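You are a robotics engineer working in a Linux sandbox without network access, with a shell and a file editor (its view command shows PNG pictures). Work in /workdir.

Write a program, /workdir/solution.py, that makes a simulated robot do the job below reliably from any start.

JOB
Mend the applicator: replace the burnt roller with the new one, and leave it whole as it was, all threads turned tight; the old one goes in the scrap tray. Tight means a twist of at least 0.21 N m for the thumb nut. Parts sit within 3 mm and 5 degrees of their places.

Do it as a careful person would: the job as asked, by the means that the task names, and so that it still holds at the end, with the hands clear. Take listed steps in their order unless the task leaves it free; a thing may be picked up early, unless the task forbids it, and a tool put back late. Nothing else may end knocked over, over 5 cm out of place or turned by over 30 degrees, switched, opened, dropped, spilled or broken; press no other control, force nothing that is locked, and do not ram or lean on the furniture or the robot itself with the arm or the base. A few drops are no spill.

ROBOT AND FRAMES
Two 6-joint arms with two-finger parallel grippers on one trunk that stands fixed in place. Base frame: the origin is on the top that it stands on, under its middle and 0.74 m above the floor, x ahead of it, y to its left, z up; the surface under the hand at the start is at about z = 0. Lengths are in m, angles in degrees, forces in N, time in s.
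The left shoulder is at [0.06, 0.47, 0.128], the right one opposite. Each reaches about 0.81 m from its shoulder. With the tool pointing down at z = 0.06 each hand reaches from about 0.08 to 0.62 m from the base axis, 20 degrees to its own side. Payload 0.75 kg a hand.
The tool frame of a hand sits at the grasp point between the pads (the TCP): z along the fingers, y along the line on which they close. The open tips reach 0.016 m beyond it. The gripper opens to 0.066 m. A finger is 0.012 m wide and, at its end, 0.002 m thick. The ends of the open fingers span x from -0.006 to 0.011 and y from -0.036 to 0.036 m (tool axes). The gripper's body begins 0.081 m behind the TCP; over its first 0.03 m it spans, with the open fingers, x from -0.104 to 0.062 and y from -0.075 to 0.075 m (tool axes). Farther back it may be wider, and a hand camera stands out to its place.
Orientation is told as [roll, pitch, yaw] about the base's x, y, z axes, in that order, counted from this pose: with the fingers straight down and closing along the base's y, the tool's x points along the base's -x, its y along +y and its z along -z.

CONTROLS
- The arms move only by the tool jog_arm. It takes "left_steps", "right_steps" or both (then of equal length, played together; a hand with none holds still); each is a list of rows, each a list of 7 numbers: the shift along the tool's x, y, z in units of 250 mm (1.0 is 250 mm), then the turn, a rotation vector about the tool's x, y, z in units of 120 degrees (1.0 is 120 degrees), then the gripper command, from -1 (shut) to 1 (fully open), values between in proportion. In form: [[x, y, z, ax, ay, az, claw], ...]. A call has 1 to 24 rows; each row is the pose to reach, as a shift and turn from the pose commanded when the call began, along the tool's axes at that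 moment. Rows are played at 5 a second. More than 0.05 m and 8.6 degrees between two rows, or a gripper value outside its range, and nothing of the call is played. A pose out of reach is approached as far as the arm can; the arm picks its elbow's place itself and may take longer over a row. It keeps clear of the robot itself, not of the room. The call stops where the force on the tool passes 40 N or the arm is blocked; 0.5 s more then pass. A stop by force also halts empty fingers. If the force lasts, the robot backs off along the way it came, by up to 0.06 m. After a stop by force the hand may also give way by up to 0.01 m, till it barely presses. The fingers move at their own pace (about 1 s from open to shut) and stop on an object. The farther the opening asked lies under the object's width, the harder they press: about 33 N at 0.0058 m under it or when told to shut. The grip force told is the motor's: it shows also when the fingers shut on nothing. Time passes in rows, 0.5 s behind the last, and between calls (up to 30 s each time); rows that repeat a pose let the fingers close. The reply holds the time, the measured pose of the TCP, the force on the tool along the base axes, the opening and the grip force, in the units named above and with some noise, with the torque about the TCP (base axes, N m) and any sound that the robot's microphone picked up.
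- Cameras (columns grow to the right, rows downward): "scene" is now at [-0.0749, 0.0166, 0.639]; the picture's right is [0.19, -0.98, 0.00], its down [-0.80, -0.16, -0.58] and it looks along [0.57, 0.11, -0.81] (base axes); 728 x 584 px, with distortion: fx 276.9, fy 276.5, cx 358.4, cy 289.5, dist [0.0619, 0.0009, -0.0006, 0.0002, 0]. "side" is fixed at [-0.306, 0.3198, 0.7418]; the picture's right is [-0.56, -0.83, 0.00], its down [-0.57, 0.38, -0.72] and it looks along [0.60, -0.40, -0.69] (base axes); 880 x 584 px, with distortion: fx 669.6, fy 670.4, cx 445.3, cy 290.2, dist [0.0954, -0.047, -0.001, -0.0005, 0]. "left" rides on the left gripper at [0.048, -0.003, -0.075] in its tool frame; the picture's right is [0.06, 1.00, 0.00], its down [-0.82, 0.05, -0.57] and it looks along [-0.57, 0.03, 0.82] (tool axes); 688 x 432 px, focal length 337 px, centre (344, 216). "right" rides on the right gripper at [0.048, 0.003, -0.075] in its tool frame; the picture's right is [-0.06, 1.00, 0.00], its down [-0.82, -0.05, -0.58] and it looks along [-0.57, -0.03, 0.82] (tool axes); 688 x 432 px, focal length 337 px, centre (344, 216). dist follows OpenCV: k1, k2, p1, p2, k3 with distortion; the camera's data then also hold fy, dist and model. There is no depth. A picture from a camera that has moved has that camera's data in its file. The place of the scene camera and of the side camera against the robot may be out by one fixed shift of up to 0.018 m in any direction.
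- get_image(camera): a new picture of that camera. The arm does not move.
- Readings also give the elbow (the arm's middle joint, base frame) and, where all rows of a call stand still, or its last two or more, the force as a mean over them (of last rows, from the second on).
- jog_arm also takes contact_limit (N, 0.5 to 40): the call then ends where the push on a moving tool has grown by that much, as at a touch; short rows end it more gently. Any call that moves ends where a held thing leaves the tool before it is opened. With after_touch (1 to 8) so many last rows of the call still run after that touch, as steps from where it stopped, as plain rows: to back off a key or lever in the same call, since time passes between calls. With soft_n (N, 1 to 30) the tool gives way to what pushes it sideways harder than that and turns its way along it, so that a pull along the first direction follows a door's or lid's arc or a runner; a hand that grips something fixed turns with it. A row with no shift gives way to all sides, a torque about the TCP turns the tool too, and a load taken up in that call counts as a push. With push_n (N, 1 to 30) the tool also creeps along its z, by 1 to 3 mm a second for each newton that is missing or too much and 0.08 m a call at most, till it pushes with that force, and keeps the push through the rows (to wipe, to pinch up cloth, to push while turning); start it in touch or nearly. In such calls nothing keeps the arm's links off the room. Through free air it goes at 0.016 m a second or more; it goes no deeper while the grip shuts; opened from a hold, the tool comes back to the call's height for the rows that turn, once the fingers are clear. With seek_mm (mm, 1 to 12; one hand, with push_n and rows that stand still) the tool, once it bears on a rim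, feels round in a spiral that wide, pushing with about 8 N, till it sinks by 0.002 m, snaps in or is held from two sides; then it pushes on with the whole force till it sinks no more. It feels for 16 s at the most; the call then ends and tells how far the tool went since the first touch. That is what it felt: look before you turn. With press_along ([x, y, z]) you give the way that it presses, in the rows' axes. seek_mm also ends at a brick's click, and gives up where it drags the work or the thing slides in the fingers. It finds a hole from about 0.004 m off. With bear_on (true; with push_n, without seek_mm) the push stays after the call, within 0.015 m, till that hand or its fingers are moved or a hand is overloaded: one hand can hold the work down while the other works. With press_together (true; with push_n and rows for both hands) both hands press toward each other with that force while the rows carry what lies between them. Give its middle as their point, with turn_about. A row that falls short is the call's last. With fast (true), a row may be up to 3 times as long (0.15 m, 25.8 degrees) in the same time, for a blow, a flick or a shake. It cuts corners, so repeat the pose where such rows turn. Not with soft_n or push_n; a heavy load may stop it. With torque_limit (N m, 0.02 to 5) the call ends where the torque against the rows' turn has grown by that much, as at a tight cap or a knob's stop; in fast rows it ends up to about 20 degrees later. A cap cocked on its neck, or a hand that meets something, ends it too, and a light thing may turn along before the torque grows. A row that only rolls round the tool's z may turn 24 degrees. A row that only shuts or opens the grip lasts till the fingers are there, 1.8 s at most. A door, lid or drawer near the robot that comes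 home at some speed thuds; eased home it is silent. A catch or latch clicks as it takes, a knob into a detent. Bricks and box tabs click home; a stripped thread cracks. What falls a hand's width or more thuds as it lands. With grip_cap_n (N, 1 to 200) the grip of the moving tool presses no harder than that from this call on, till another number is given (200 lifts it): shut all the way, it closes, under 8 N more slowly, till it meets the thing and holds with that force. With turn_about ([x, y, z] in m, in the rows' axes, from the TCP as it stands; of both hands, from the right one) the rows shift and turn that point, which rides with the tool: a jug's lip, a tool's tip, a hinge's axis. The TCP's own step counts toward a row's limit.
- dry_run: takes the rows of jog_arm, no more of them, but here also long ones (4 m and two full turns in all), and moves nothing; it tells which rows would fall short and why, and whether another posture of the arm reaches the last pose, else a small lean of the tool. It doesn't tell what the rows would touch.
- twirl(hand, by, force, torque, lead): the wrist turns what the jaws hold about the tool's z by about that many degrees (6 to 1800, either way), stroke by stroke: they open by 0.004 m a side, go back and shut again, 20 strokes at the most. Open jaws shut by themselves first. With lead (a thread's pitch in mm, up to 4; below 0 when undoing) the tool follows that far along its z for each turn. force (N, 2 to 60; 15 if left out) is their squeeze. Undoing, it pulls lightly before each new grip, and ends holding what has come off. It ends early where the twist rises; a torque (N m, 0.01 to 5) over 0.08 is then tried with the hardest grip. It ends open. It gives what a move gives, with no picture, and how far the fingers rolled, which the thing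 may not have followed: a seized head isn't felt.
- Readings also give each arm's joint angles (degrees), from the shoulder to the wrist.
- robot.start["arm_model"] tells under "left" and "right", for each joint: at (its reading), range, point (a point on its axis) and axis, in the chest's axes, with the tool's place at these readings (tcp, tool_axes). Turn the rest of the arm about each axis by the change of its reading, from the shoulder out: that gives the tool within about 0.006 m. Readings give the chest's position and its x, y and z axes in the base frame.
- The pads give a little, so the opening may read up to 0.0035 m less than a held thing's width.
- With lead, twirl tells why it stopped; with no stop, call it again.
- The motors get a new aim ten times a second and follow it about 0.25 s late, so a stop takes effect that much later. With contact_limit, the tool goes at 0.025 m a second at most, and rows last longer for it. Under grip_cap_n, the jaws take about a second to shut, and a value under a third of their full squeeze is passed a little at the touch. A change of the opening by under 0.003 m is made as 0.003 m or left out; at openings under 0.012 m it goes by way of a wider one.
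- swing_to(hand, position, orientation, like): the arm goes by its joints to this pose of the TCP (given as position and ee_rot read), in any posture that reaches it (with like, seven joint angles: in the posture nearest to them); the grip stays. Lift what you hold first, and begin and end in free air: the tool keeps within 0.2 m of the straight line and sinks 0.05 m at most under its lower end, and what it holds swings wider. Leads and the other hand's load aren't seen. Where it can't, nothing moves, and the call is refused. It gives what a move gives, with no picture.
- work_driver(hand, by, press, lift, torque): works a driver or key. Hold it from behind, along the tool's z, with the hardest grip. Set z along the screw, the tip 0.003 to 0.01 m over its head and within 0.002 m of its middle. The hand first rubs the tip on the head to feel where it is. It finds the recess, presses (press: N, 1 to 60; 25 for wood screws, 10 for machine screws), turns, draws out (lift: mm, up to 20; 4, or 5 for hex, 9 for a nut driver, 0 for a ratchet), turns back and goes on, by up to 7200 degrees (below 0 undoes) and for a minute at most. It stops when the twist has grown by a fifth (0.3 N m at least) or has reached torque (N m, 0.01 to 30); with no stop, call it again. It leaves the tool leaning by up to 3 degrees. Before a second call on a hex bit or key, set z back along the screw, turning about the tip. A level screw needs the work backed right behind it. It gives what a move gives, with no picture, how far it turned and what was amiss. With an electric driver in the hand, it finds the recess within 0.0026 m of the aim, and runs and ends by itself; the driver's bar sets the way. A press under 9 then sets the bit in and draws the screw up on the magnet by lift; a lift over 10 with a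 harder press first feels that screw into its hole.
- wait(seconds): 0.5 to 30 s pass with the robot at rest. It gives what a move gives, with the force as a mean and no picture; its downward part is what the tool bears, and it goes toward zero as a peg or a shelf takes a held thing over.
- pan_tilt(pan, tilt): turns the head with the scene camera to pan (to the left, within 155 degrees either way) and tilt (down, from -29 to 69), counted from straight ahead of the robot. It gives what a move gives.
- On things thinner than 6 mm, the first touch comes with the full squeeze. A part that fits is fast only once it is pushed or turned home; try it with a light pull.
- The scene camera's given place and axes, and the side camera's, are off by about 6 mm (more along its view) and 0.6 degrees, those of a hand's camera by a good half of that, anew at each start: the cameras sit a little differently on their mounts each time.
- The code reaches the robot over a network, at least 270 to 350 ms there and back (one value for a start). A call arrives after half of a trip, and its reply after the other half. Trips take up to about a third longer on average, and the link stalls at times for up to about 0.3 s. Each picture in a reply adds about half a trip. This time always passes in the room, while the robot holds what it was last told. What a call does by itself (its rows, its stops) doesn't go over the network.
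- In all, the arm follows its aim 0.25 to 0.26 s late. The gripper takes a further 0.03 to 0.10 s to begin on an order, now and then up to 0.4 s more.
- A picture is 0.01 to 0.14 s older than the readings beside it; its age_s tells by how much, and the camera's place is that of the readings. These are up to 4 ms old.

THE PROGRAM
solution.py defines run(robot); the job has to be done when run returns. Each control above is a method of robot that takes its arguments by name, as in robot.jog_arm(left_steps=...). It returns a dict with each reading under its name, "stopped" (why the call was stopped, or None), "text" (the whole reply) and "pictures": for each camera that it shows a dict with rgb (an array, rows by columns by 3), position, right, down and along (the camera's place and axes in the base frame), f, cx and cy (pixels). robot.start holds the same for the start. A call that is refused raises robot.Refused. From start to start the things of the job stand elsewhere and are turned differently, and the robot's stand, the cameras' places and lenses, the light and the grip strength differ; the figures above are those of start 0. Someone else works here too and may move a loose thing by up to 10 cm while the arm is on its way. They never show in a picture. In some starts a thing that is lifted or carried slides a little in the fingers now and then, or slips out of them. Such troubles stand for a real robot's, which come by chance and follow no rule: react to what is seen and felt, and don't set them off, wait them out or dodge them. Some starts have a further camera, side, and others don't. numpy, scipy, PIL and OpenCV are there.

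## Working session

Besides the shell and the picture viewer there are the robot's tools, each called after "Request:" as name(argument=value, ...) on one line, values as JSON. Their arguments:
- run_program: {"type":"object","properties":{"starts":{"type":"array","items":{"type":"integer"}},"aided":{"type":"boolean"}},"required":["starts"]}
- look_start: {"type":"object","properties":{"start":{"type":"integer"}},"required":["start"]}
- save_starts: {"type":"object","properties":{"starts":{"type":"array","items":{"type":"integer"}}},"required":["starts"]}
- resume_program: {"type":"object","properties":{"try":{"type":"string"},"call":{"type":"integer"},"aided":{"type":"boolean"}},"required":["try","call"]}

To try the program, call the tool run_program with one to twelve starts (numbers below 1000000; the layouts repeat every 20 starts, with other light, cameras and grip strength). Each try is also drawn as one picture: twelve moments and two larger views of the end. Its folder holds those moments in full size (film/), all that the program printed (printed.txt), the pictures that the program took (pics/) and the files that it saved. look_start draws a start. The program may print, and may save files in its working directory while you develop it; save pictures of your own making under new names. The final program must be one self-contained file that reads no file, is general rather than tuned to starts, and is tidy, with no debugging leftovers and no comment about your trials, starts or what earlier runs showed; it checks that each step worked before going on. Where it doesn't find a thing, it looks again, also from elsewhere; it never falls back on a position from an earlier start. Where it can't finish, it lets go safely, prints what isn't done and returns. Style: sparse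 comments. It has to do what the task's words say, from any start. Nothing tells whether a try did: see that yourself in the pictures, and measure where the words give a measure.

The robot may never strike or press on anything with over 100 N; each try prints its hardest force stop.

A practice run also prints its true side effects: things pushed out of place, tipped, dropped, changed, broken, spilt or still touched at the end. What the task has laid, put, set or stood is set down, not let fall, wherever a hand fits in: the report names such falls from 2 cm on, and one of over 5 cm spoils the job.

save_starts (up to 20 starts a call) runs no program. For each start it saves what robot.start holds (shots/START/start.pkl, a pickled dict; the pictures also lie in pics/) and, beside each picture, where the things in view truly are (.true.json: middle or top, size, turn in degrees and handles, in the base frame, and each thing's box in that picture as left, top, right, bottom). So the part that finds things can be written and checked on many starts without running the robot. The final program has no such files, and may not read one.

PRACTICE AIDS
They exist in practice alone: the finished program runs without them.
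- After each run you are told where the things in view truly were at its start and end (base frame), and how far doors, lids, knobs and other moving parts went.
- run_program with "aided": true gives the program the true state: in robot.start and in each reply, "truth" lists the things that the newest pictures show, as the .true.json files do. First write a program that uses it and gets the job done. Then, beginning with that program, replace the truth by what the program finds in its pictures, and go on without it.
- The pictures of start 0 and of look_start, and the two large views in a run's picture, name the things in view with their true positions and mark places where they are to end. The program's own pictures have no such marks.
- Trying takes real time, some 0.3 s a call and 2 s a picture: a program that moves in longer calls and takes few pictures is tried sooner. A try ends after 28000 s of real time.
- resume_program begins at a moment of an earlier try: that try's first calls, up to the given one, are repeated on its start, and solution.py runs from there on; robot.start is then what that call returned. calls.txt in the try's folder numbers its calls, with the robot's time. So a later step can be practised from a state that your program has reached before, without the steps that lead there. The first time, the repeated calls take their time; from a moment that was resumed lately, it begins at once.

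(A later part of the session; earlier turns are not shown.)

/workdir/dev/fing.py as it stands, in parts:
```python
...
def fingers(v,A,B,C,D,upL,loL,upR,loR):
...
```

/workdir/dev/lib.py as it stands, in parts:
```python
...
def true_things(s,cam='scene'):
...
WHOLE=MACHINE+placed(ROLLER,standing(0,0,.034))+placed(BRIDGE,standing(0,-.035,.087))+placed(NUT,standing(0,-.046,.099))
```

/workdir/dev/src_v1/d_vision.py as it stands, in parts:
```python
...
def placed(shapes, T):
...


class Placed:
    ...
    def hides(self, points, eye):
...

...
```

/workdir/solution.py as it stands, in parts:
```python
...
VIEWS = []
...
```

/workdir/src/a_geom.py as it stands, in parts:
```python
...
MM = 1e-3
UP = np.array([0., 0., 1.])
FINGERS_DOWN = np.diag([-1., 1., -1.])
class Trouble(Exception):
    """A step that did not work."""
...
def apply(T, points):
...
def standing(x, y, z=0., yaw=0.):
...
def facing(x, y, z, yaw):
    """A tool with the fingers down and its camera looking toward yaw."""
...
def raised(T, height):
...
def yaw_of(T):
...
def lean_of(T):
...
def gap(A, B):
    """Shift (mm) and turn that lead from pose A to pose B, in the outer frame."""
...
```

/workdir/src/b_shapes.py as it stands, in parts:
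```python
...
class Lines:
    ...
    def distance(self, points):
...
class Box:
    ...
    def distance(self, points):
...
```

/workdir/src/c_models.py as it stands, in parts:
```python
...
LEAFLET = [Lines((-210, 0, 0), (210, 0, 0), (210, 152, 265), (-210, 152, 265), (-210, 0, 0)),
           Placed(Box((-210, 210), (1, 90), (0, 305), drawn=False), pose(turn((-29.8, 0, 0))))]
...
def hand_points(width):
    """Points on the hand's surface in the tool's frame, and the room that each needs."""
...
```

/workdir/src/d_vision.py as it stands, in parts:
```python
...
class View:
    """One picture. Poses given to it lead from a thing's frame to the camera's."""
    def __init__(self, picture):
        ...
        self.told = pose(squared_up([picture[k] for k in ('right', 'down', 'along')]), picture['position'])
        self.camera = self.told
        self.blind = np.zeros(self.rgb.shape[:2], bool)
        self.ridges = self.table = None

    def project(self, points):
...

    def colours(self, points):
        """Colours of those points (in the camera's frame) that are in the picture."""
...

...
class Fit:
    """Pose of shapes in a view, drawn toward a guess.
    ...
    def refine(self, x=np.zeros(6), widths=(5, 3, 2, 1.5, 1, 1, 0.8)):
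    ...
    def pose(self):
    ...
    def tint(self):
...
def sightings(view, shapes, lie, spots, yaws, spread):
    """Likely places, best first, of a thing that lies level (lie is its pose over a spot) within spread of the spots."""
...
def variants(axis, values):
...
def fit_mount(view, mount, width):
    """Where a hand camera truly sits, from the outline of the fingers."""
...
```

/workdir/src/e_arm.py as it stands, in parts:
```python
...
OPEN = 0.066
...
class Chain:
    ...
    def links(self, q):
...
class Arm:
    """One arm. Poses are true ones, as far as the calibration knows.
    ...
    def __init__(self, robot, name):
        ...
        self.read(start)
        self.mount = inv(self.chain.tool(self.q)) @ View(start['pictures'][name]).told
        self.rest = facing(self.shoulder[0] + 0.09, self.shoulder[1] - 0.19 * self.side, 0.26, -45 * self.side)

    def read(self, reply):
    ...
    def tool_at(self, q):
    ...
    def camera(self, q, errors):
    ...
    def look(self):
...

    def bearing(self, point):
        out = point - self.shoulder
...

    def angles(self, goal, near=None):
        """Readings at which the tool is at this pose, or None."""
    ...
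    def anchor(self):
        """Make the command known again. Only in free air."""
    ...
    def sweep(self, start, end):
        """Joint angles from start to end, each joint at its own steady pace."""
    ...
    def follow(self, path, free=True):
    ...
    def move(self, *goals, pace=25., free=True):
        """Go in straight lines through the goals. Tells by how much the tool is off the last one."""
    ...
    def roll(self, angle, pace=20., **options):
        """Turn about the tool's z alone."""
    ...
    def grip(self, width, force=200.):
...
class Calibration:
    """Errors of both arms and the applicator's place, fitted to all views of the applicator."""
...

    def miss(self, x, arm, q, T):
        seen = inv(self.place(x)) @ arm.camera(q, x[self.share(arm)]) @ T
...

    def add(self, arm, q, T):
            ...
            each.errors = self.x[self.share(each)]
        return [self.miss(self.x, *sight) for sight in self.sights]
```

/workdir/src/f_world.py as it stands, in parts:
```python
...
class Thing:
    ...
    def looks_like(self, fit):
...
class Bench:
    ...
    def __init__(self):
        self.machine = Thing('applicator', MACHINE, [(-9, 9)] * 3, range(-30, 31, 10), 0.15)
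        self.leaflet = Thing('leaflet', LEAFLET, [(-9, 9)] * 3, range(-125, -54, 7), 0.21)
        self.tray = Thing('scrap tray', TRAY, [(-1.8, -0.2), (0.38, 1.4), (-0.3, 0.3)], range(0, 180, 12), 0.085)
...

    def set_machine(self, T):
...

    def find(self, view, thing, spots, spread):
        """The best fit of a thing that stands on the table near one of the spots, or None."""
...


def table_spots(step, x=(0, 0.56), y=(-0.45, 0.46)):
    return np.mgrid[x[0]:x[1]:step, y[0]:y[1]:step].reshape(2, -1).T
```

View /workdir/dev/m.png

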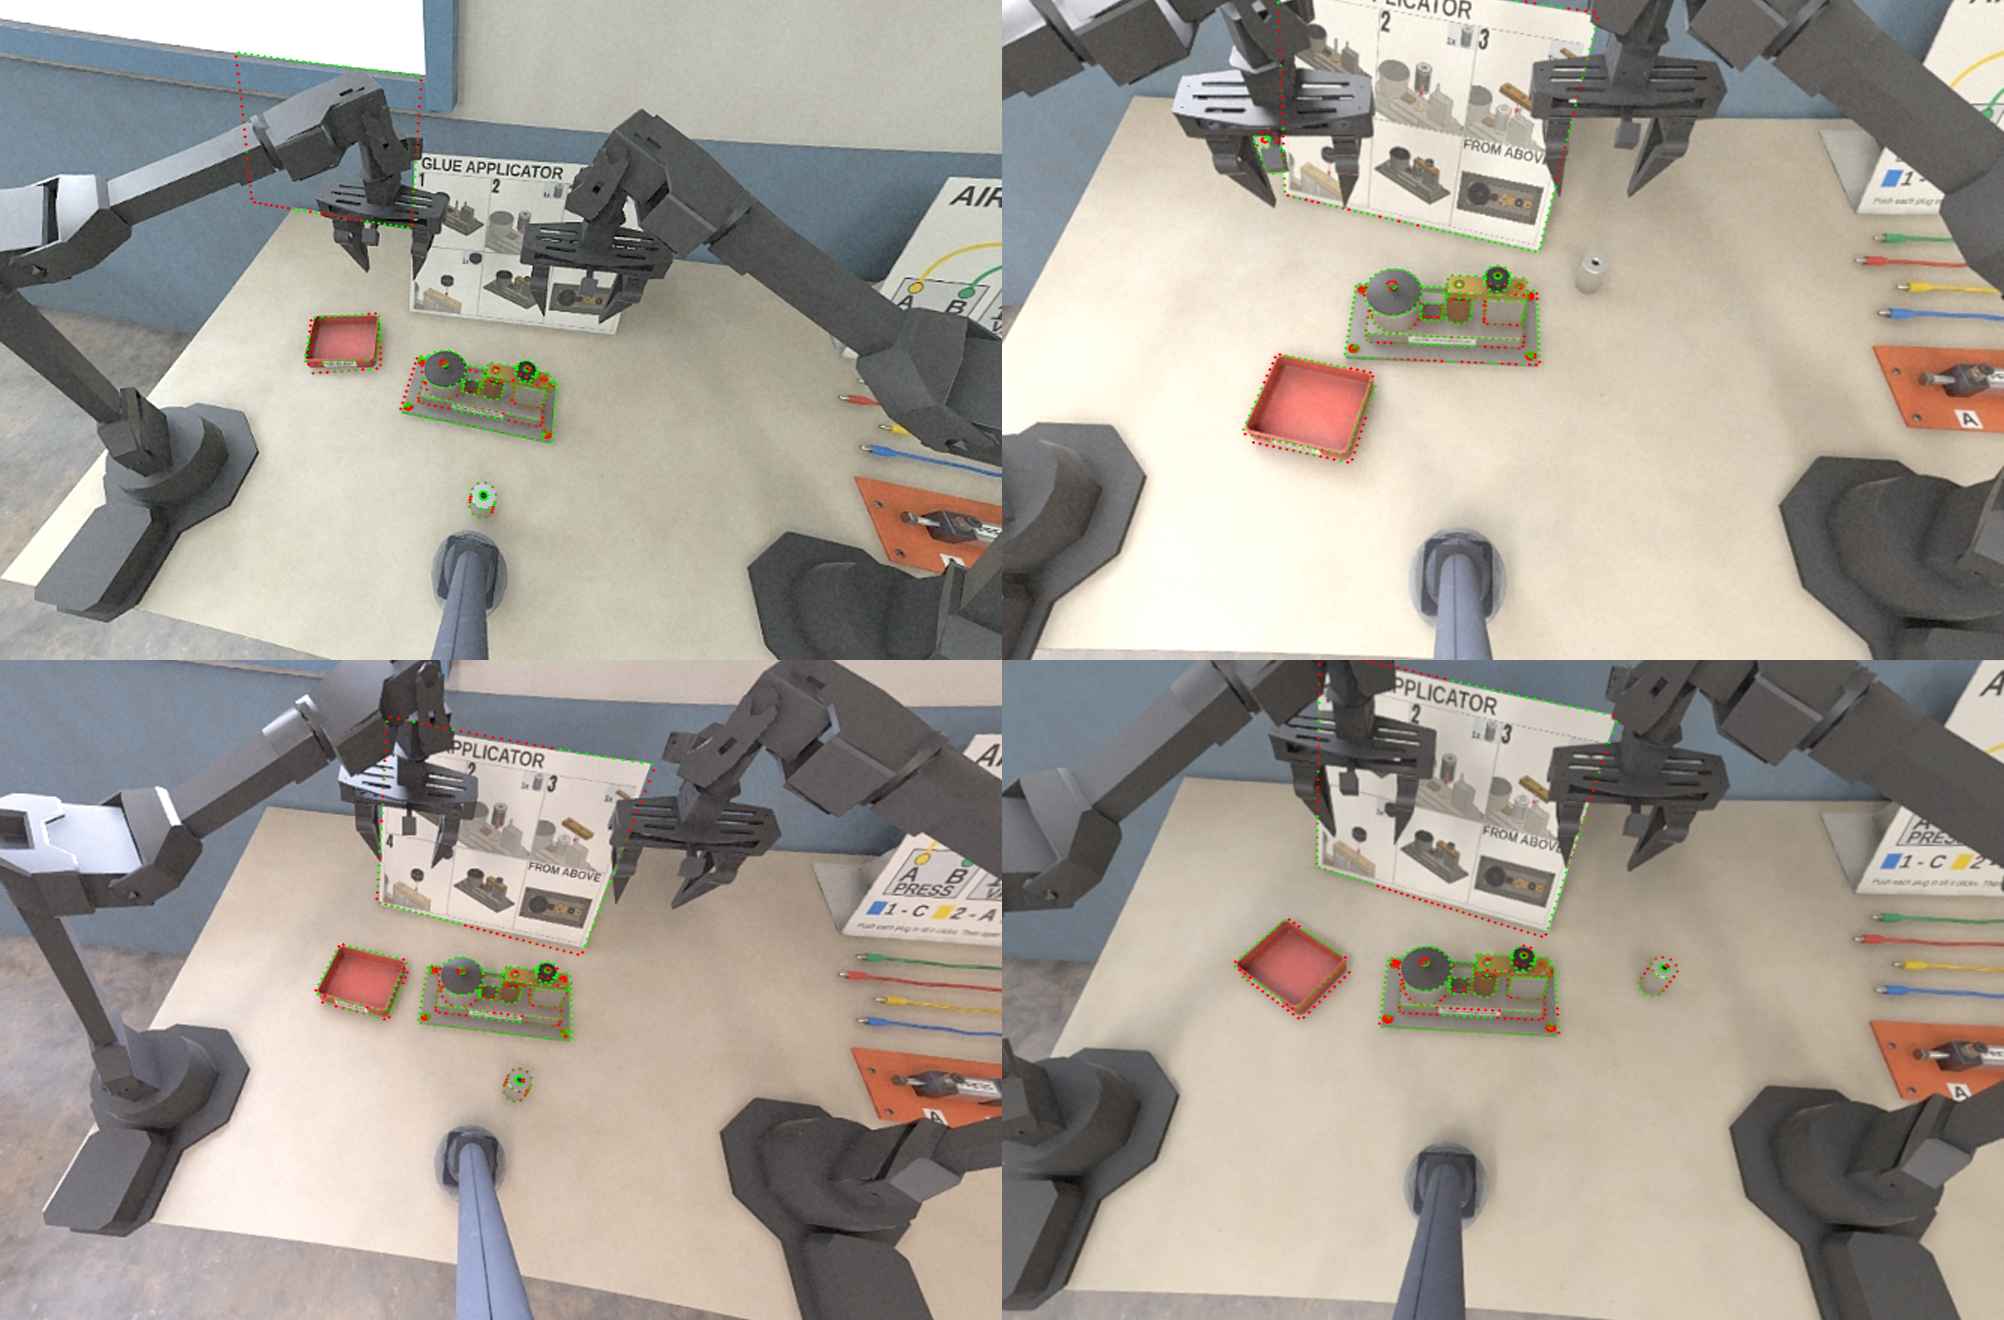

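```bash
cd /workdir && python3 - <<'E'
p='src/f_world.py'; s=open(p).read()
s=s.replace("""Thing('leaflet', LEAFLET, [(-9, 9)] * 3,""","""Thing('leaflet', LEAFLET, [(-0.6, 0.9), (-0.15, 0.1), (-0.22, 0.1)],""")
a=s.index("    def find(self"); b=s.index("def table_spots")
s=s[:a]+'''    def bare(self, view, points, also=()):
        """The share of these points on the table, as far as they are in sight, that show bare table."""
        hidden = np.any([shape.hides(points, view.camera[:3, 3]) for shape in (*self.solids(), *also)], axis=0)
        tints = view.tints(apply(inv(view.camera), points[~hidden]))
        return (np.abs(tints - [-0.2, 0, 0]) < [0.55, 0.1, 0.12]).all(1).sum() / (len(tints) + 1)

    def find(self, view, thing, spots, spread):
        """The best fit of a thing that stands on the table near one of the spots, or None."""
        shapes = self.assembly() if thing is self.machine else thing.shapes
        solids, others, fits = self.solids(thing), self.before(view, thing), []
        for T in sightings(view, shapes, np.eye(4), spots, thing.yaws, spread):
            middle = apply(T, [(0, 0, 0.01)])
            if distance(solids, middle)[0] < 0.008 or any(s.hides(middle + 0.02 * UP, view.camera[:3, 3])[0] for s in solids):
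                continue
            fit = Fit(view, shapes, inv(view.camera) @ T, (10, 10, view.doubt, 0.5, 0.5, 6), others=others)
            fits.append(fit.refine(widths=(3, 2, 1.5, 1, 1)))
            if len(fits) == 10:
                break
        for fit in sorted(fits, key=lambda fit: -fit.quality * fit.count / (fit.count + 10)):
            around = circle(fit.pose[:3, 3], thing.radius + 0.012)
            if thing.looks_like(fit) and (thing not in self.parts or self.bare(view, around, placed(shapes, fit.pose)) > 0.5):
                return fit
        return None


def circle(middle, radius):
    a = np.linspace(0, 2 * np.pi, 24, endpoint=False)
    return np.column_stack([middle[0] + radius * np.cos(a), middle[1] + radius * np.sin(a), 0 * a])


'''+s[b:]
open(p,'w').write(s)
p='src/d_vision.py'; s=open(p).read()
s=s.replace("        self.camera = self.told\n","        self.camera, self.doubt = self.told, 3.  # doubt: about the camera's height, in mm\n",1)
s=s.replace('''    def colours(self, points):''','''    def mask(self, points):
        """Leave out what these world points enclose."""
        seen = apply(inv(self.camera), points)
        uv = self.project(seen[seen[:, 2] > 0.03])
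        if len(uv) > 2:
            self.blind |= cv2.fillConvexPoly(np.zeros(self.blind.shape, np.uint8), cv2.convexHull(uv.astype(np.int32)), 1) > 0

    def colours(self, points):''')
open(p,'w').write(s)
p='src/e_arm.py'; s=open(p).read()
s=s.replace('''    def bearing(self, point):''','''    def hide_in(self, view):
        joints = self.chain.links(self.q + self.errors[:6])[2]
        ball = 0.045 * np.vstack([np.eye(3), -np.eye(3)])
        for a, b in ((1, 2), (2, 4)):
            view.mask(np.vstack([joints[a] + ball, joints[b] + ball]))
        view.mask(apply(self.tool, hand_points(self.width)[0]))

    def bearing(self, point):''')
open(p,'w').write(s)
E
cat > src/g_hands.py <<'E'


# ---------------------------------------------------------------- looking and handling

class Hands:
    """Finding, taking and setting down."""

    def __init__(self, robot):
        self.robot, self.bench = robot, Bench()
        self.arms = [Arm(robot, 'left'), Arm(robot, 'right')]
        self.calibration, self.overview = None, None
        self.head_fix = np.eye(4)

    # ------------------------------------------------------------ from afar

    def look_around(self, camera='scene'):
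        view = View(self.robot.get_image(camera=camera)['pictures'][camera])
        for arm in self.arms:
            arm.hide_in(view)
        return view

    def survey(self):
        bench = self.bench
        for arm in self.arms:
            arm.anchor()
            arm.mount, quality = fit_mount(View(self.robot.start['pictures'][arm.name]), arm.mount, arm.width)
            arm.follow(arm.sweep(arm.q, arm.angles(arm.rest)))
        view = self.look_around()
        view.doubt = 12.
        fit = bench.find(view, bench.machine, table_spots(0.1), 0.06)
        if fit is None:
            raise Trouble('the applicator was not found')
        bench.set_machine(standing(*fit.pose[:2, 3], 0, yaw_of(fit.pose)))
        self.head_fix = bench.machine.pose @ inv(fit.pose)
        view.camera, view.doubt = self.head_fix @ view.told, 3.
        self.overview = view
        for thing, spots, spread in ((bench.leaflet, table_spots(0.15, (0.3, 0.7)), 0.09), (bench.tray, table_spots(0.1), 0.06),
                                     (bench.new, table_spots(0.06), 0.036)):
            fit = bench.find(view, thing, spots, spread)
            thing.pose = None if fit is None else fit.pose
        self.calibration = Calibration(self.arms, bench.machine.pose)

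    def search(self, thing):
        for arm in self.arms:
            self.withdraw(arm)
        view = self.look_around()
        view.camera = self.head_fix @ view.told
        self.overview, thing.pose = view, None
        fit = self.bench.find(view, thing, table_spots(0.06), 0.036)
        if fit is None:
            raise Trouble(f'the {thing.name} was not found')
        thing.pose = fit.pose

    # ------------------------------------------------------------ from near

    def sight(self, arm, view):
        """Fit the applicator in a hand's view, and learn the arm's errors from it."""
        bench, known = self.bench, self.calibration.knows(arm)
        others = [(arm.held.shapes, inv(arm.mount) @ arm.hold)] if arm.held else []
        slack, reach = [((12, 12, 10, 3, 3, 3), 70), ((4, 4, 4, 1.5, 1.5, 1.5), 30), ((2, 2, 2, 1, 1, 1), 16)][min(known, 2)]
        fit = Fit(view, bench.assembly(), inv(view.camera) @ self.calibration.place(), slack, Calibration.PIVOT, others)
        fit.search(reach, variants(5, (-4, 0, 4) if known == 0 else (0,)), tries=5 if known == 0 else 3)
        if fit.quality < 0.36 or fit.count < 80:
            raise Trouble(f'the {arm.name} hand does not make out the applicator')
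        self.calibration.add(arm, view.q, fit.T)
        view.camera = arm.camera(view.q, arm.errors)
        bench.set_machine(fit.pose)
        return fit

    def viewpoint(self, arm, point, height, turned=0.):
        """A pose from which the hand's camera sees a point, turned away from looking straight outward."""
        bearing = arm.bearing(point)
        for back in np.arange(0, 0.3, 0.02):
            T = standing(*point[:2], height, bearing) @ standing(-back, 0, 0, turned) @ facing(-0.02, 0, 0, 0)
            q = arm.angles(T)
            if q is not None and q[2] > 45:
                return T
        raise Trouble(f'the {arm.name} hand cannot look there')

    def calibrate(self, arm):
        for height, turned in ((0.21, 0), (0.18, 50), (0.165, -50))[self.calibration.knows(arm):]:
            self.travel(arm, self.viewpoint(arm, apply(self.bench.machine.pose, (0, -0.02, 0)), height, turned))
            self.sight(arm, arm.look())

    def spot(self, arm, view, thing, spread):
        """Renew a thing's pose from a hand's view."""
        if thing in self.bench.parts and thing.seated:
            return self.sight(arm, view)
        others = self.bench.before(view, thing) + ([(arm.held.shapes, inv(arm.mount) @ arm.hold)] if arm.held else [])
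        guess = inv(view.camera) @ thing.pose
        fit = Fit(view, thing.shapes, guess, (spread / MM, spread / MM, 2, 0.7, 0.7, 8), others=others)
        fit.search(spread * view.f[0] / norm(guess[:3, 3]) + 6, tries=4)
        if not thing.looks_like(fit):
            fit = self.bench.find(view, thing, table_spots(0.03, *(thing.pose[:2, 3:] + [-0.12, 0.13])), 0.02)
        if fit is None:
            thing.pose = None
            raise Trouble(f'the {thing.name} is not where it was')
        thing.pose = fit.pose
        return fit

    def see_hold(self, arm, view):
        """Renew how the held part sits in the fingers."""
        part = arm.held
        pivot = apply(inv(arm.hold), (0.002, 0, 0.006))
        fit = Fit(view, part.shapes, inv(arm.mount) @ arm.hold, (2.5, 2.5, 2, 3, 3, 3), pivot).search(30)
        if fit.quality < 0.3:
            raise Trouble(f'the {part.name} cannot be made out in the fingers')
        arm.hold = arm.mount @ fit.T
        return fit

    # ------------------------------------------------------------ moving

    def room(self, tools, width, solids, load=None):
        """The room to spare at each point of the hand and its load, at these poses."""
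        points, needs = hand_points(width)
        if load is not None:
            points, needs = np.vstack([points, load]), np.r_[needs, np.full(len(load), 0.002)]
        points = np.concatenate([apply(T, points) for T in tools])
        return np.minimum(distance(solids, points), points[:, 2] + 0.001) - np.tile(needs, len(tools))

    def travel(self, arm, goal):
        """Go to a pose in free air, no higher than needed."""
        for other in self.arms:
            if other is not arm:
                self.withdraw(other)
        if not arm.anchored:
            arm.anchor()
        solids = self.bench.solids(arm.held)
        load = apply(arm.hold, arm.held.points) if arm.held else None
        end, best = arm.angles(goal), (-np.inf, None)
        if end is None:
            raise Trouble(f'the {arm.name} hand does not reach {goal[:3, 3].round(2)}')
        for height in np.arange(min(arm.tool[2, 3], goal[2, 3]), 0.27, 0.02):
            up, down = self.climb(arm, arm.q, height), self.climb(arm, end, height)
            across = arm.sweep(up[-1], down[-1])
            room = self.room([arm.tool_at(q) for q in across], arm.width, solids, load).min()
            if room > best[0] + 0.002:
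                best = room, up[1:] + across + down[-2::-1]
            if room > 0.012:
                break
        if best[0] < 0:
            raise Trouble(f'the {arm.name} hand has no free way')
        arm.follow(best[1])

    def climb(self, arm, q, height):
        """Joint angles straight up to a height, or as far as the arm reaches."""
        path = [q]
        for rise in np.arange(0.02, height - arm.tool_at(q)[2, 3] + 0.015, 0.02):
            higher = arm.angles(raised(arm.tool_at(q), rise), path[-1])
            if higher is None:
                break
            path.append(higher)
        return path

    def withdraw(self, arm):
        if norm(gap(arm.tool, arm.rest)[:3]) > 40:
            self.travel(arm, arm.rest)

    def effort(self, arm, tool, lift, width, solids):
        """How awkward it is to come down to this pose from so far above it."""
        low = arm.angles(tool)
        high = None if low is None else arm.angles(raised(tool, lift), low)
        if high is None:
            return np.inf
        room = self.room([tool, raised(tool, lift / 2)], width, solids)
        if room.min() < 0:
            return np.inf
        return (np.exp(-room / 0.006).sum() / 20 + (25 / (high[2] - 11)) ** 2 * 3 + (low[5] / 170) ** 4
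                + (lean_of(tool @ pose(FINGERS_DOWN)) / 25) ** 2)

    def plan(self, part, ends, lift):
        """The arm, the grasp and the tool's two poses that best bring a part to one of the ends."""
        solids, options = self.bench.solids(part), []
        rise = part.entry + 0.015 if part.seated else 0.05

        def best(arm, grasp, places, height):
            tools = [T @ spin @ grasp for T in places for spin in part.spins]
            efforts = [self.effort(arm, T, height, part.opening, solids) for T in tools]
            return min(efforts), tools[np.argmin(efforts)]

        for arm in self.arms:
            for grasp in part.grasps:
                first, start = best(arm, grasp, [part.pose], rise)
                if np.isfinite(first):
                    last, end = best(arm, grasp, ends, lift)
                    options.append((first + last, arm, grasp, start, end))
        options = [option for option in options if np.isfinite(option[0])]
        return min(options, key=lambda option: option[0])[1:] if options else None

    def take(self, arm, part, grasp, start):
        """Grip a part and lift it clear."""
        yaw = yaw_of(start @ inv(grasp))

        def tool(height):
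            spin = standing(0, 0, 0, yaw - yaw_of(part.pose) if part.round else 0)
            return raised(part.pose @ spin @ grasp, height)

        self.calibrate(arm)
        arm.grip(OPEN if not part.seated else part.opening)
        for height, spread in ((0.05, 0.003),) if part.seated else ((0.09, 0.025), (0.055, 0.006)):
            for _ in range(3):
                goal = tool(height)
                self.travel(arm, goal)
                self.spot(arm, arm.look(), part, spread)
                if norm(gap(goal, tool(height))[:2]) < 15:
                    break
        goal = tool(0)
        arm.move(tool(0.035), pace=10)
        miss = arm.move(goal, pace=8, free=False)
        if miss[2] > 5:
            raise Trouble(f'the fingers do not get down beside the {part.name}')
        arm.grip(0)
        if abs(arm.width - part.width) > 0.004:
            raise Trouble(f'the fingers missed the {part.name}')
        arm.held, arm.hold = part, inv(arm.tool) @ goal @ inv(grasp)
        arm.hold[1, 3] = inv(grasp)[1, 3]
        rise = part.entry + 0.015 if part.seated else 0.05
        part.seated, part.pose = False, None
        miss = arm.move(raised(arm.tool, rise), pace=8, free=False)
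        if miss[2] < -8:
            raise Trouble(f'the {part.name} sticks')
        self.see_hold(arm, arm.look())

    def let_go(self, arm, rise):
        part = arm.held
        part.pose, arm.held = arm.tool @ arm.hold, None
        arm.grip(part.opening)
        arm.move(raised(arm.tool, rise), pace=12)

    def set_down(self, arm, place):
        """Stand the held part on a level surface."""
        part = arm.held
        goal = place @ inv(arm.hold)
        arm.move(raised(goal, 0.02), pace=12)
        miss = arm.move(raised(goal, -0.005), pace=5, free=False)
        if miss[2] > 5 + 6:
            raise Trouble(f'something is in the way of the {part.name}')
        self.let_go(arm, 0.06)
        part.pose = place

    def free_spots(self, part, near, count=5):
        """Poses on bare table with room for the fingers, the nearest first."""
        bench, spots = self.bench, table_spots(0.03, (0.08, 0.4), (-0.36, 0.37))
        feet = np.column_stack([spots, np.full(len(spots), 0.005)])
        room = distance(bench.solids(part), feet) - part.radius
        cost = norm(spots - near, axis=1) + 3 * np.maximum(0.07 - room, 0)
        found = []
        for k in np.argsort(cost):
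            disc = np.vstack([circle(feet[k], (part.radius + 0.025) * share) for share in (0.3, 0.65, 1)])
            if room[k] > 0.04 and bench.bare(self.overview, disc) > 0.85:
                found += [standing(*spots[k], 0, yaw) for yaw in ((0,) if part.round else (-60, -30, 0, 30, 60))]
                count -= 1
                if not count:
                    break
        return found
E
cat > src/h_job.py <<'E'


# ---------------------------------------------------------------- the job

STROKE = 220.
PITCH = 0.00125
THREAD = 0.008  # how high above its seat the nut comes free
TIGHT = 0.38  # as the wrist reads it, friction included


class Job(Hands):
    def nut_pose(self, arm, height, wrist):
        """The tool on the nut that stands so far above its seat, with the last joint at this angle."""
        nut = self.bench.nut
        T = raised(self.bench.machine.pose @ nut.seat, height)
        return facing(*T[:3, 3], arm.bearing(T[:3, 3]) + arm.side * wrist) @ inv(facing(0, 0, 0, 0)) @ nut.grasps[0]

    def nearest_arm(self):
        stud = (self.bench.machine.pose @ self.bench.nut.seat)[:3, 3]
        return min(self.arms, key=lambda arm: norm(arm.shoulder - stud))

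    def reach_nut(self, arm, height, wrist):
        nut = self.bench.nut
        self.calibrate(arm)
        arm.grip(nut.opening)
        self.travel(arm, self.nut_pose(arm, height + 0.04, wrist))
        self.sight(arm, arm.look())
        arm.move(self.nut_pose(arm, height + 0.02, wrist), pace=8)
        arm.move(self.nut_pose(arm, height, wrist), pace=6)

    def grip_nut(self, arm, force):
        arm.grip(0, force)
        if abs(arm.width - self.bench.nut.width) > 0.004:
            raise Trouble('the fingers missed the thumb nut')

    def unscrew(self):
        arm, nut = self.nearest_arm(), self.bench.nut
        first = -arm.side * STROKE / 2
        self.reach_nut(arm, 0.001, first)
        for stroke in range(12):
            self.grip_nut(arm, 25)
            arm.roll(-STROKE)
            arm.grip(nut.opening - 0.006)
            arm.roll(STROKE)
            goal = self.nut_pose(arm, min(THREAD, (stroke + 1) * PITCH * STROKE / 360), first)
            if (np.abs(gap(arm.tool, goal)[:3]) > (1.5, 1.5, 2.5)).any():
                arm.move(raised(goal, 0.012))
                arm.move(goal, pace=5)
        arm.move(raised(arm.tool, 0.04))
        nut.seat = raised(nut.seat, THREAD)
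        nut.entry -= THREAD
        self.sight(arm, arm.look())

    def screw(self):
        arm, nut = self.nearest_arm(), self.bench.nut
        first = arm.side * STROKE / 2
        self.reach_nut(arm, 0, first)
        for stroke in range(16):
            self.grip_nut(arm, 15)
            start = arm.q[5]
            stopped = arm.roll(STROKE, torque_limit=0.1)
            print('stroke', stroke, stopped, arm.q[5] - start, arm.twist)
            if stopped:
                break
            arm.grip(nut.opening - 0.006)
            arm.roll(-STROKE)
            goal = self.nut_pose(arm, -min(THREAD, (stroke + 1) * PITCH * STROKE / 360), first)
            if (np.abs(gap(arm.tool, goal)[:3]) > (1.5, 1.5, 2.5)).any():
                arm.move(raised(goal, 0.012))
                arm.move(goal, pace=5)
        arm.grip(nut.opening - 0.006)
        arm.move(raised(arm.tool, 0.03))
        nut.seat = raised(nut.seat, -THREAD)
        self.reach_nut(arm, 0, first / 2)
        self.grip_nut(arm, 200)
        for _ in range(30):
            arm.roll(2)
            print('twist', arm.q[5], arm.twist)
            if arm.twist > TIGHT:
                break
        arm.grip(nut.opening)
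        arm.move(raised(arm.tool, 0.05))

    def fetch(self, part, ends, lift):
        if part.pose is None:
            self.search(part)
        plan = self.plan(part, ends(), lift)
        if plan is None:
            raise Trouble(f'no hand can move the {part.name}')
        arm, grasp, start, end = plan
        self.take(arm, part, grasp, start)
        return arm, end @ inv(grasp)

    def park(self, part):
        arm = self.nearest_arm()
        near = (self.bench.machine.pose[:2, 3] + arm.shoulder[:2] * 0.6) / 1.6
        arm, place = self.fetch(part, lambda: self.free_spots(part, near), 0.06)
        self.travel(arm, raised(place @ inv(arm.hold), 0.06))
        self.see_hold(arm, arm.look())
        self.set_down(arm, place)

    def scrap(self):
        tray, part = self.bench.tray, self.bench.old
        arm, place = self.fetch(part, lambda: [tray.pose @ standing(0, 0, 0.004)], 0.06)
        for spread in (0.025, 0.008):
            place = standing(*tray.pose[:2, 3], tray.pose[2, 3] + 0.004, yaw_of(place))
            self.travel(arm, raised(place @ inv(arm.hold), 0.07))
            view = arm.look()
            self.see_hold(arm, view)
            self.spot(arm, view, tray, spread)
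        self.set_down(arm, standing(*tray.pose[:2, 3], tray.pose[2, 3] + 0.004, yaw_of(place)))

    def mount(self, part):
        bench = self.bench
        arm, place = self.fetch(part, lambda: [bench.machine.pose @ part.seat], part.entry + 0.02)
        spin = standing(0, 0, 0, yaw_of(place) - yaw_of(bench.machine.pose) if part.round else 0)

        def tool(height):
            return raised(bench.machine.pose @ part.seat @ spin @ inv(arm.hold), height)

        self.travel(arm, tool(part.entry + 0.02))
        for attempt in range(6):
            view = arm.look()
            self.see_hold(arm, view)
            self.sight(arm, view)
            for _ in range(4):
                arm.move(tool(part.entry + 0.011), pace=5)
                miss = arm.move(tool(part.entry + 0.003), pace=4)
                if norm(miss[:2]) < 0.7:
                    break
                arm.move(tool(part.entry + 0.018), pace=8)
            for height in np.r_[np.arange(part.entry - 0.009, 0, -0.014), -0.004]:
                miss = arm.move(tool(height), pace=4, free=False)
                if miss[2] + height / MM > max(height / MM, 0) + 4:
                    break
            else:
                break
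            arm.move(tool(part.entry + 0.02), pace=8)
        else:
            raise Trouble(f'the {part.name} does not go on')
        self.let_go(arm, 0.05)
        part.seated = True
        self.sight(arm, arm.look())

    def do(self):
        bench = self.bench
        self.survey()
        self.unscrew()
        self.park(bench.nut)
        self.park(bench.bridge)
        self.scrap()
        self.mount(bench.new)
        self.mount(bench.bridge)
        self.mount(bench.nut)
        self.screw()
        for arm in self.arms:
            self.withdraw(arm)


def run(robot):
    Job(robot).do()
E
python3 - <<'E'
p='/workdir/src/e_arm.py'; s=open(p).read()
s=s.replace('''    def miss(self, x, arm, q, T):''','''    def knows(self, arm):
        return sum(sight[0] is arm for sight in self.sights)

    def miss(self, x, arm, q, T):''')
s=s.replace('''        return [self.miss(self.x, *sight) for sight in self.sights]
''','')
open(p,'w').write(s)
E
cat > dev/harness.py <<'E'


# ================================================================ development harness
import pickle, time as _time, traceback as _tb
np.set_printoptions(suppress=True, linewidth=200, precision=3)
LOG = []; MOVES = []; VIEWS = []; STATE = {'n': 0, 'pic': 0, 'robot': None, 'job': None}
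class Spy:
    def __init__(s, robot):
        s.r = robot; s.start = robot.start; s.Refused = robot.Refused; s.truth = robot.start.get('truth'); s.last = robot.start
    def __getattr__(s, name):
        def call(**kw):
            r = getattr(s.r, name)(**kw); STATE['n'] += 1
            if name == 'get_image': STATE['pic'] += 1; s.truth = r.get('truth')
            else: s.last = r
            LOG.append((name, kw, {k: (v if k != 'pictures' else {c: {a: b for a, b in p.items() if a != 'rgb'} for c, p in v.items()}) for k, v in r.items()}))
            extra = [l for l in r['text'].split('\n') if 'sound' in l.lower() or 'heard' in l.lower()]
            if r.get('stopped') or extra:
                print('   #%d %s %s -> %s | %s' % (STATE['n'], name, {k: v for k, v in kw.items() if 'steps' not in k}, r.get('stopped'), extra))
            return r
        return call
NAMES = {'bridge': 'bearing bridge', 'leaflet': 'applicator leaflet'}
def truth(name):
    for t in STATE['robot'].truth or []:
        if t['name'] == NAMES.get(name, name) and 'centre' in t: return '%s z %s yaw %s tilt %s' % (t['centre'][:2], t['foot_top_z'], t['yaw'], t['tilt'])
    return ''
def overlay(view, items, k=1.5, gamma=0.8):
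    i = np.clip((view.rgb[..., ::-1] / 255.) ** gamma * 260, 0, 255).astype(np.uint8)
    i = cv2.resize(i, None, fx=k, fy=k, interpolation=cv2.INTER_CUBIC)
    for uv, col in items:
        for j, (u, v) in enumerate(uv):
            c = col if isinstance(col, tuple) else (0, int(255 * col[j]), int(255 * (1 - col[j])))
            cv2.circle(i, (int(((u + .5) * k - .5) * 16), int(((v + .5) * k - .5) * 16)), 18, c, -1, cv2.LINE_AA, 4)
    return i
def show(tag, fit):
    view = fit.view; view.fits = getattr(view, 'fits', []) + [fit]
    cv2.imwrite('v%03d.jpg' % getattr(view, 'n', STATE['n']), overlay(view, [(view.project(apply(f.T, f.points)), f.hits) for f in view.fits if f.count]))
def P(T): return '[%.1f %.1f %.1f | yaw %.1f lean %.1f]' % (*(T[:3, 3] / MM), yaw_of(T), min(lean_of(T), 180 - lean_of(T))) if T is not None else 'None'
def spy(cls, name, after=None, before=None):
    if not hasattr(cls, name): return
    f = getattr(cls, name)
    def g(self, *a, **k):
        if before: before(self, *a, **k)
        try: r = f(self, *a, **k)
        except Exception as e:
            if not getattr(e, 'told', 0): e.told = 1; print('!! #%d %s in %s: %s' % (STATE['n'], type(e).__name__, name, e))
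            raise
        if after: after(self, r, *a, **k)
        return r
    setattr(cls, name, g)
def _moved(arm, r, path, free=True, **k):
    MOVES.append((STATE['n'], arm.name, path[0], path[-1], arm.q, arm.aim, arm.way, arm.drift, free, arm.held and arm.held.name))
    print('   #%d %s to %s miss %s F %s w %.1f' % (STATE['n'], arm.name, P(arm.tool_at(path[-1])), np.round(gap(arm.tool_at(path[-1]), arm.tool), 1), STATE['robot'].last[arm.name + '_force'], arm.width / MM))
spy(Arm, 'follow', _moved)
spy(Arm, 'grip', lambda arm, r, width, *a: width or print('   #%d %s grip w %.1f F %.1f at %s' % (STATE['n'], arm.name, arm.width / MM, arm.squeeze, P(arm.tool))))
def _looked(arm, v):
    v.n = STATE['n']
    VIEWS.append(dict(n=STATE['n'], arm=arm.name, q=arm.q, camera=v.camera, tool=arm.tool, mount=arm.mount, width=arm.width, errors=arm.errors.copy(), held=arm.held and arm.held.name, hold=arm.hold,
                      poses={t.name: t.pose for t in STATE['job'].bench.things()}, seated=[p.name for p in STATE['job'].bench.parts if p.seated]))
spy(Arm, 'look', _looked)
def _fit(tag, fit, more=''):
    if fit is None: return print('  #%d %s: none' % (STATE['n'], tag))
    if not fit.count: return print('  #%d %s: empty' % (STATE['n'], tag))
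    show(tag, fit); print('  #%d %s q %.2f n %d x %s %s %s' % (STATE['n'], tag, fit.quality, fit.count, np.round(fit.x, 1), P(fit.pose), more))
spy(Hands, 'sight', lambda s, r, arm, view, *a, **k: _fit('sight ' + arm.name, r, np.round(gap(s.calibration.place(), r.pose), 1)))
spy(Hands, 'spot', lambda s, r, arm, view, thing, *a, **k: getattr(thing, 'seated', 0) or _fit('spot ' + thing.name, r, '%s true %s' % (np.round(r.tint(), 2), truth(thing.name))))
spy(Hands, 'see_hold', lambda s, r, arm, view, *a, **k: _fit('hold ' + arm.held.name, r, 'in tool %s %s true %s' % (np.round(arm.hold[:3, 3] / MM, 1), np.round(arm.hold[:3, 2], 3), truth(arm.held.name))))
spy(Bench, 'find', lambda s, r, view, thing, *a, **k: _fit('find ' + thing.name, r, 'true ' + truth(thing.name)))
spy(Hands, 'plan', lambda s, r, part, *a, **k: print('  plan', part.name, r and (r[0].name, P(r[-2]), P(r[-1]))))
for _n in STEPS if 'STEPS' in globals() else ('survey', 'search', 'unscrew', 'screw', 'tighten', 'park', 'scrap', 'mount', 'take', 'set_down', 'let_go', 'travel', 'calibrate', 'insert', 'recover', 'inspect', 'stand_up', 'fetch'):
    spy(Job, _n, before=None if _n in ('travel', 'calibrate') else lambda s, *a, _n=_n, **k: print('== #%d t=%.0f %s %s' % (STATE['n'], STATE['robot'].last['time'], _n, ' '.join(x.name for x in a if hasattr(x, 'name')))))
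spy(Job, '__init__', lambda s, *a: STATE.update(job=s))
_run = run
def run(robot):
    t0 = _time.process_time(); STATE['robot'] = Spy(robot)
    try: _run(STATE['robot'])
    except Exception: print(_tb.format_exc())
    finally:
        pickle.dump(dict(log=LOG, moves=MOVES, views=VIEWS), open('log.pkl', 'wb'))
        print('calls', STATE['n'], 'pictures', STATE['pic'], 'cpu %.0f' % (_time.process_time() - t0), 'time', STATE['robot'].last['time'])
E
cd dev && cat > t_plan.py <<'E'
from lib import *
import time
class R: pass
def P(T): return '[%.0f %.0f %.0f | yaw %.0f lean %.0f]' % (*(T[:3, 3] / MM), yaw_of(T@pose(FINGERS_DOWN)), min(lean_of(T), 180 - lean_of(T)))
def make(s):
    r=R(); r.start=pickle.load(open(f'../shots/{s}/start.pkl','rb')); J=Job(r); B=J.bench; tr=true_things(s)
    B.set_machine(standing(*tr['burnt roller']['centre'][:2]))
    t=tr['applicator leaflet']; B.leaflet.pose=standing(*t['centre'][:2],0,t['yaw'])@standing(0,-.0965)
    t=tr['scrap tray']; B.tray.pose=standing(*t['centre'][:2],0,t['yaw']); B.new.pose=standing(*tr['new roller']['centre'][:2])
    v=View(r.start['pictures']['scene']); f=Fit(v,WHOLE,inv(v.camera)@B.machine.pose,(10,10,10,.5,.5,.5)).search(20); v.camera=B.machine.pose@inv(f.T); J.overview=v
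    return J,B
if __name__=='__main__':
  for s in map(int,sys.argv[1:]):
    J,B=make(s); arm=J.nearest_arm(); near=(B.machine.pose[:2,3]+arm.shoulder[:2]*.6)/1.6
    print(s,arm.name,'elbow at nut',arm.angles(J.nut_pose(arm,.048,110)), arm.angles(J.nut_pose(arm,0,-110)).round())
    for part,kind in ((B.nut,'park'),(B.bridge,'park'),(B.old,'tray'),(B.new,'seat'),(B.bridge,'seat'),(B.nut,'seat')):
        t=time.time()
        ends={'park':lambda:J.free_spots(part,near),'tray':lambda:[B.tray.pose@standing(0,0,.004)],'seat':lambda:[B.machine.pose@part.seat]}[kind]()
        p=J.plan(part,ends,part.entry+.02 if kind=='seat' else .06)
        if p is None: print('   ',part.name,kind,'NONE',len(ends)); break
        a,g,st,en=p; part.pose=en@inv(g); part.seated=kind=='seat'
        print('   %-13s %s %5s %s q %s -> %s q %s %.1fs'%(part.name,kind,a.name,P(st),a.angles(st)[[2,5]].round(),P(en),a.angles(en)[[2,5]].round(),time.time()-t))
E
python3 t_plan.py 0 1 3 5 7 > /tmp/a.txt & python3 t_plan.py 9 10 13 16 17 > /tmp/b.txt; wait; cat /tmp/a.txt /tmp/b.txt
```

```text
0 right elbow at nut [ 60.17769968  16.85535399  79.09935725   0.04124852  84.04280702 109.93405997] [  60.   19.   86.   -0.   76. -110.]
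   thumb nut     park right [280 -86 119 | yaw 90 lean 0] q [ 86. -30.] -> [170 -240 20 | yaw 75 lean 0] q [138. -11.] 0.4s
   bridge        park right [280 -59 105 | yaw 90 lean 0] q [ 80. -28.] -> [274 -352 18 | yaw 30 lean 0] q [140.  -1.] 0.2s
   burnt roller  tray  left [281 -43 71 | yaw -75 lean 10] q [64. -9.] -> [155 213 41 | yaw -44 lean 10] q [139.  35.] 1.6s
   new roller    seat right [337 -234 37 | yaw 30 lean 0] q [114.  10.] -> [280 -37 71 | yaw 90 lean 0] q [ 78. -27.] 0.9s
   bridge        seat right [274 -352 18 | yaw 30 lean 0] q [140.  -1.] -> [280 -59 105 | yaw 90 lean 0] q [ 80. -28.] 0.0s
   thumb nut     seat right [170 -240 20 | yaw 75 lean 0] q [138. -11.] -> [280 -86 119 | yaw 90 lean 0] q [ 86. -30.] 0.1s
1 right elbow at nut [ 60.19790503  16.91791154  79.01238001   0.04124845  84.04616709 109.94261545] [  60.   19.   86.   -0.   76. -110.]
   thumb nut     park right [280 -86 119 | yaw 90 lean 0] q [ 86. -30.] -> [80 -210 20 | yaw 90 lean 0] q [137.  -4.] 0.4s
   bridge        park right [280 -59 105 | yaw 90 lean 0] q [ 80. -28.] -> [244 -322 18 | yaw 30 lean 0] q [142.   9.] 0.1s
   burnt roller  tray  left [281 -43 71 | yaw -75 lean 10] q [64. -9.] -> [200 194 41 | yaw -37 lean 10] q [132.  34.] 1.4s
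   new roller    seat right [191 -219 37 | yaw 75 lean 0] q [131. -13.] -> [280 -37 71 | yaw 90 lean 0] q [ 78. -27.] 1.0s
   bridge        seat right [244 -322 18 | yaw 30 lean 0] q [142.   9.] -> [280 -59 105 | yaw 90 lean 0] q [ 80. -28.] 0.0s
   thumb nut     seat right [80 -210 20 | yaw 90 lean 0] q [137.  -4.] -> [280 -86 119 | yaw 90 lean 0] q [ 86. -30.] 0.1s
3 right elbow at nut [ 72.64602219   9.06953638  90.11921523   0.04261126  80.79053773 109.94913724] [  73.   11.   97.   -0.   72. -110.]
   thumb nut     park right [180 -86 119 | yaw 90 lean 0] q [ 97. -17.] -> [140 -270 20 | yaw 75 lean 0] q [146.  -7.] 0.6s
   bridge        park right [180 -59 105 | yaw 90 lean 0] q [ 91. -16.] -> [238 -316 18 | yaw 60 lean 0] q [142. -19.] 0.2s
   burnt roller  tray  left [181 -43 71 | yaw -75 lean 10] q [76.  2.] -> [230 220 41 | yaw -47 lean 10] q [134.  12.] 1.4s
   new roller    seat right [300 -221 37 | yaw 60 lean 0] q [118. -14.] -> [180 -37 71 | yaw 90 lean 0] q [ 89. -16.] 0.9s
   bridge        seat right [238 -316 18 | yaw 60 lean 0] q [142. -19.] -> [180 -59 105 | yaw 90 lean 0] q [ 91. -16.] 0.0s
   thumb nut     seat right [140 -270 20 | yaw 75 lean 0] q [146.  -7.] -> [180 -86 119 | yaw 90 lean 0] q [ 97. -17.] 0.1s
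5 left elbow at nut [ 59.33805579  38.28357077  44.04436373   0.0411312   97.65168112 109.94329477] [  59.   38.   55.   -0.   88. -110.]
   thumb nut     park  left [330 14 119 | yaw -90 lean 0] q [ 54. -31.] -> [200 270 20 | yaw -45 lean 0] q [140.  10.] 0.5s
   bridge        park  left [330 32 105 | yaw -90 lean 0] q [ 63. -32.] -> [110 187 18 | yaw -90 lean 0] q [132. -10.] 0.2s
   burnt roller  tray  left [330 57 71 | yaw -90 lean 0] q [ 75. -33.] -> [330 338 41 | yaw 0 lean 0] q [127.  26.] 1.4s
   new roller    seat  left [224 -31 37 | yaw -75 lean 10] q [79. -4.] -> [331 57 71 | yaw -75 lean 10] q [ 86. -21.] 1.9s
   bridge        seat  left [110 187 18 | yaw -90 lean 0] q [132. -10.] -> [330 32 105 | yaw -90 lean 0] q [ 63. -32.] 0.0s
   thumb nut     seat  left [200 270 20 | yaw -45 lean 0] q [140.  10.] -> [330 14 119 | yaw -90 lean 0] q [ 54. -31.] 0.1s
7 right elbow at nut [ 68.59711936  21.75681006  71.64760728   0.03681826  86.57636945 109.9342076 ] [  69.   23.   79.   -0.   78. -110.]
   thumb nut     park right [230 -36 119 | yaw 90 lean 0] q [ 79. -21.] -> [140 -210 20 | yaw 75 lean 0] q [135.  -2.] 0.5s
   bridge        park right [230 -9 105 | yaw 90 lean 0] q [ 72. -20.] -> [238 -286 18 | yaw 60 lean 0] q [138. -14.] 0.2s
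   burnt roller  tray  left [230 7 71 | yaw -90 lean 0] q [ 75. -20.] -> [174 280 41 | yaw -30 lean 0] q [143.  29.] 1.4s
   new roller    seat right [112 -54 37 | yaw 90 lean 10] q [109.  -9.] -> [231 13 71 | yaw 75 lean 10] q [81. -5.] 1.8s
   bridge        seat right [238 -286 18 | yaw 60 lean 0] q [138. -14.] -> [230 -9 105 | yaw 90 lean 0] q [ 72. -20.] 0.0s
   thumb nut     seat right [140 -210 20 | yaw 75 lean 0] q [135.  -2.] -> [230 -36 119 | yaw 90 lean 0] q [ 79. -21.] 0.1s
9 right elbow at nut [ 66.10830872  12.44378207  85.45305671   0.03890552  82.08721325 109.94057078] [  66.   14.   92.   -0.   74. -110.]
   thumb nut     park right [230 -86 119 | yaw 90 lean 0] q [ 92. -24.] -> [110 -240 20 | yaw 75 lean 0] q [142.   3.] 0.6s
   bridge        park right [230 -59 105 | yaw 90 lean 0] q [ 87. -23.] -> [238 -286 18 | yaw 60 lean 0] q [138. -14.] 0.2s
   burnt roller  tray  left [231 -43 71 | yaw -75 lean 10] q [71. -4.] -> [322 235 41 | yaw -44 lean 10] q [124.  -3.] 1.5s
   new roller    seat  left [341 60 37 | yaw -45 lean 10] q [88. 13.] -> [231 -43 71 | yaw -75 lean 10] q [71. -4.] 1.7s
   bridge        seat right [238 -286 18 | yaw 60 lean 0] q [138. -14.] -> [230 -59 105 | yaw 90 lean 0] q [ 87. -23.] 0.0s
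   thumb nut     seat right [110 -240 20 | yaw 75 lean 0] q [142.   3.] -> [230 -86 119 | yaw 90 lean 0] q [ 92. -24.] 0.1s
10 right elbow at nut [ 63.083788    26.35880653  64.31631494   0.04826259  89.30451315 109.94302305] [  63.   27.   72.   -0.   81. -110.]
   thumb nut     park right [280 -36 119 | yaw 90 lean 0] q [ 72. -27.] -> [170 -210 20 | yaw 60 lean 0] q [133.   7.] 0.4s
   bridge        park right [280 -9 105 | yaw 90 lean 0] q [ 65. -26.] -> [298 -256 18 | yaw 60 lean 0] q [125. -18.] 0.2s
   burnt roller  tray  left [281 7 71 | yaw -75 lean 10] q [ 80. -12.] -> [342 310 41 | yaw -17 lean 10] q [129.  16.] 1.4s
   new roller    seat  left [95 -6 37 | yaw -135 lean 10] q [ 90. -57.] -> [281 7 71 | yaw -75 lean 10] q [ 80. -12.] 1.8s
   bridge        seat right [298 -256 18 | yaw 60 lean 0] q [125. -18.] -> [280 -9 105 | yaw 90 lean 0] q [ 65. -26.] 0.0s
   thumb nut     seat right [170 -210 20 | yaw 60 lean 0] q [133.   7.] -> [280 -36 119 | yaw 90 lean 0] q [ 72. -27.] 0.1s
13 right elbow at nut [ 60.18836307  16.92480484  79.00267695   0.0447514   84.05861256 109.95404741] [  60.   19.   86.   -0.   76. -110.]
   thumb nut     park right [280 -86 119 | yaw 90 lean 0] q [ 86. -30.] -> [170 -240 20 | yaw 60 lean 0] q [138.   4.] 0.4s
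   bridge        park right [280 -59 105 | yaw 90 lean 0] q [ 80. -28.] -> [298 -316 18 | yaw 60 lean 0] q [132. -27.] 0.2s
   burnt roller  tray  left [281 -43 71 | yaw -75 lean 10] q [64. -9.] -> [358 252 41 | yaw -22 lean 10] q [120.  18.] 1.4s
   new roller    seat right [39 -127 37 | yaw 75 lean 0] q [118.  18.] -> [280 -37 71 | yaw 90 lean 0] q [ 78. -27.] 1.8s
   bridge        seat right [298 -316 18 | yaw 60 lean 0] q [132. -27.] -> [280 -59 105 | yaw 90 lean 0] q [ 80. -28.] 0.0s
   thumb nut     seat right [170 -240 20 | yaw 60 lean 0] q [138.   4.] -> [280 -86 119 | yaw 90 lean 0] q [ 86. -30.] 0.1s
16 right elbow at nut [ 58.12142988  32.55929146  54.00148004   0.0442061   93.42932965 109.95130584] [  58.   33.   63.   -0.   84. -110.]
   thumb nut     park right [330 -36 119 | yaw 90 lean 0] q [ 63. -32.] -> [200 -210 20 | yaw 60 lean 0] q [130.   2.] 0.4s
   bridge        park right [330 -9 105 | yaw 90 lean 0] q [ 55. -30.] -> [328 -286 18 | yaw 60 lean 0] q [124. -26.] 0.3s
   burnt roller  tray  left [331 7 71 | yaw -75 lean 10] q [ 72. -17.] -> [196 186 41 | yaw -41 lean 10] q [131.  31.] 1.6s
   new roller    seat right [413 -176 37 | yaw 45 lean 10] q [99. -6.] -> [331 13 71 | yaw 75 lean 10] q [ 66. -16.] 0.9s
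   bridge        seat right [328 -286 18 | yaw 60 lean 0] q [124. -26.] -> [330 -9 105 | yaw 90 lean 0] q [ 55. -30.] 0.0s
   thumb nut     seat right [200 -210 20 | yaw 60 lean 0] q [130.   2.] -> [330 -36 119 | yaw 90 lean 0] q [ 63. -32.] 0.1s
17 right elbow at nut [ 63.12573799  26.32004996  64.37893487   0.04299075  89.27264974 109.94214347] [  63.   27.   72.   -0.   81. -110.]
   thumb nut     park right [280 -36 119 | yaw 90 lean 0] q [ 72. -27.] -> [170 -210 20 | yaw 60 lean 0] q [133.   7.] 0.4s
   bridge        park right [280 -9 105 | yaw 90 lean 0] q [ 65. -26.] -> [298 -256 18 | yaw 60 lean 0] q [125. -18.] 0.2s
   burnt roller  tray  left [281 7 71 | yaw -75 lean 10] q [ 80. -12.] -> [358 293 41 | yaw -28 lean 10] q [125.   4.] 1.5s
   new roller    seat  left [405 45 37 | yaw -45 lean 10] q [72.  7.] -> [281 7 71 | yaw -75 lean 10] q [ 80. -12.] 1.5s
   bridge        seat right [298 -256 18 | yaw 60 lean 0] q [125. -18.] -> [280 -9 105 | yaw 90 lean 0] q [ 65. -26.] 0.0s
   thumb nut     seat right [170 -210 20 | yaw 60 lean 0] q [133.   7.] -> [280 -36 119 | yaw 90 lean 0] q [ 72. -27.] 0.1s
```

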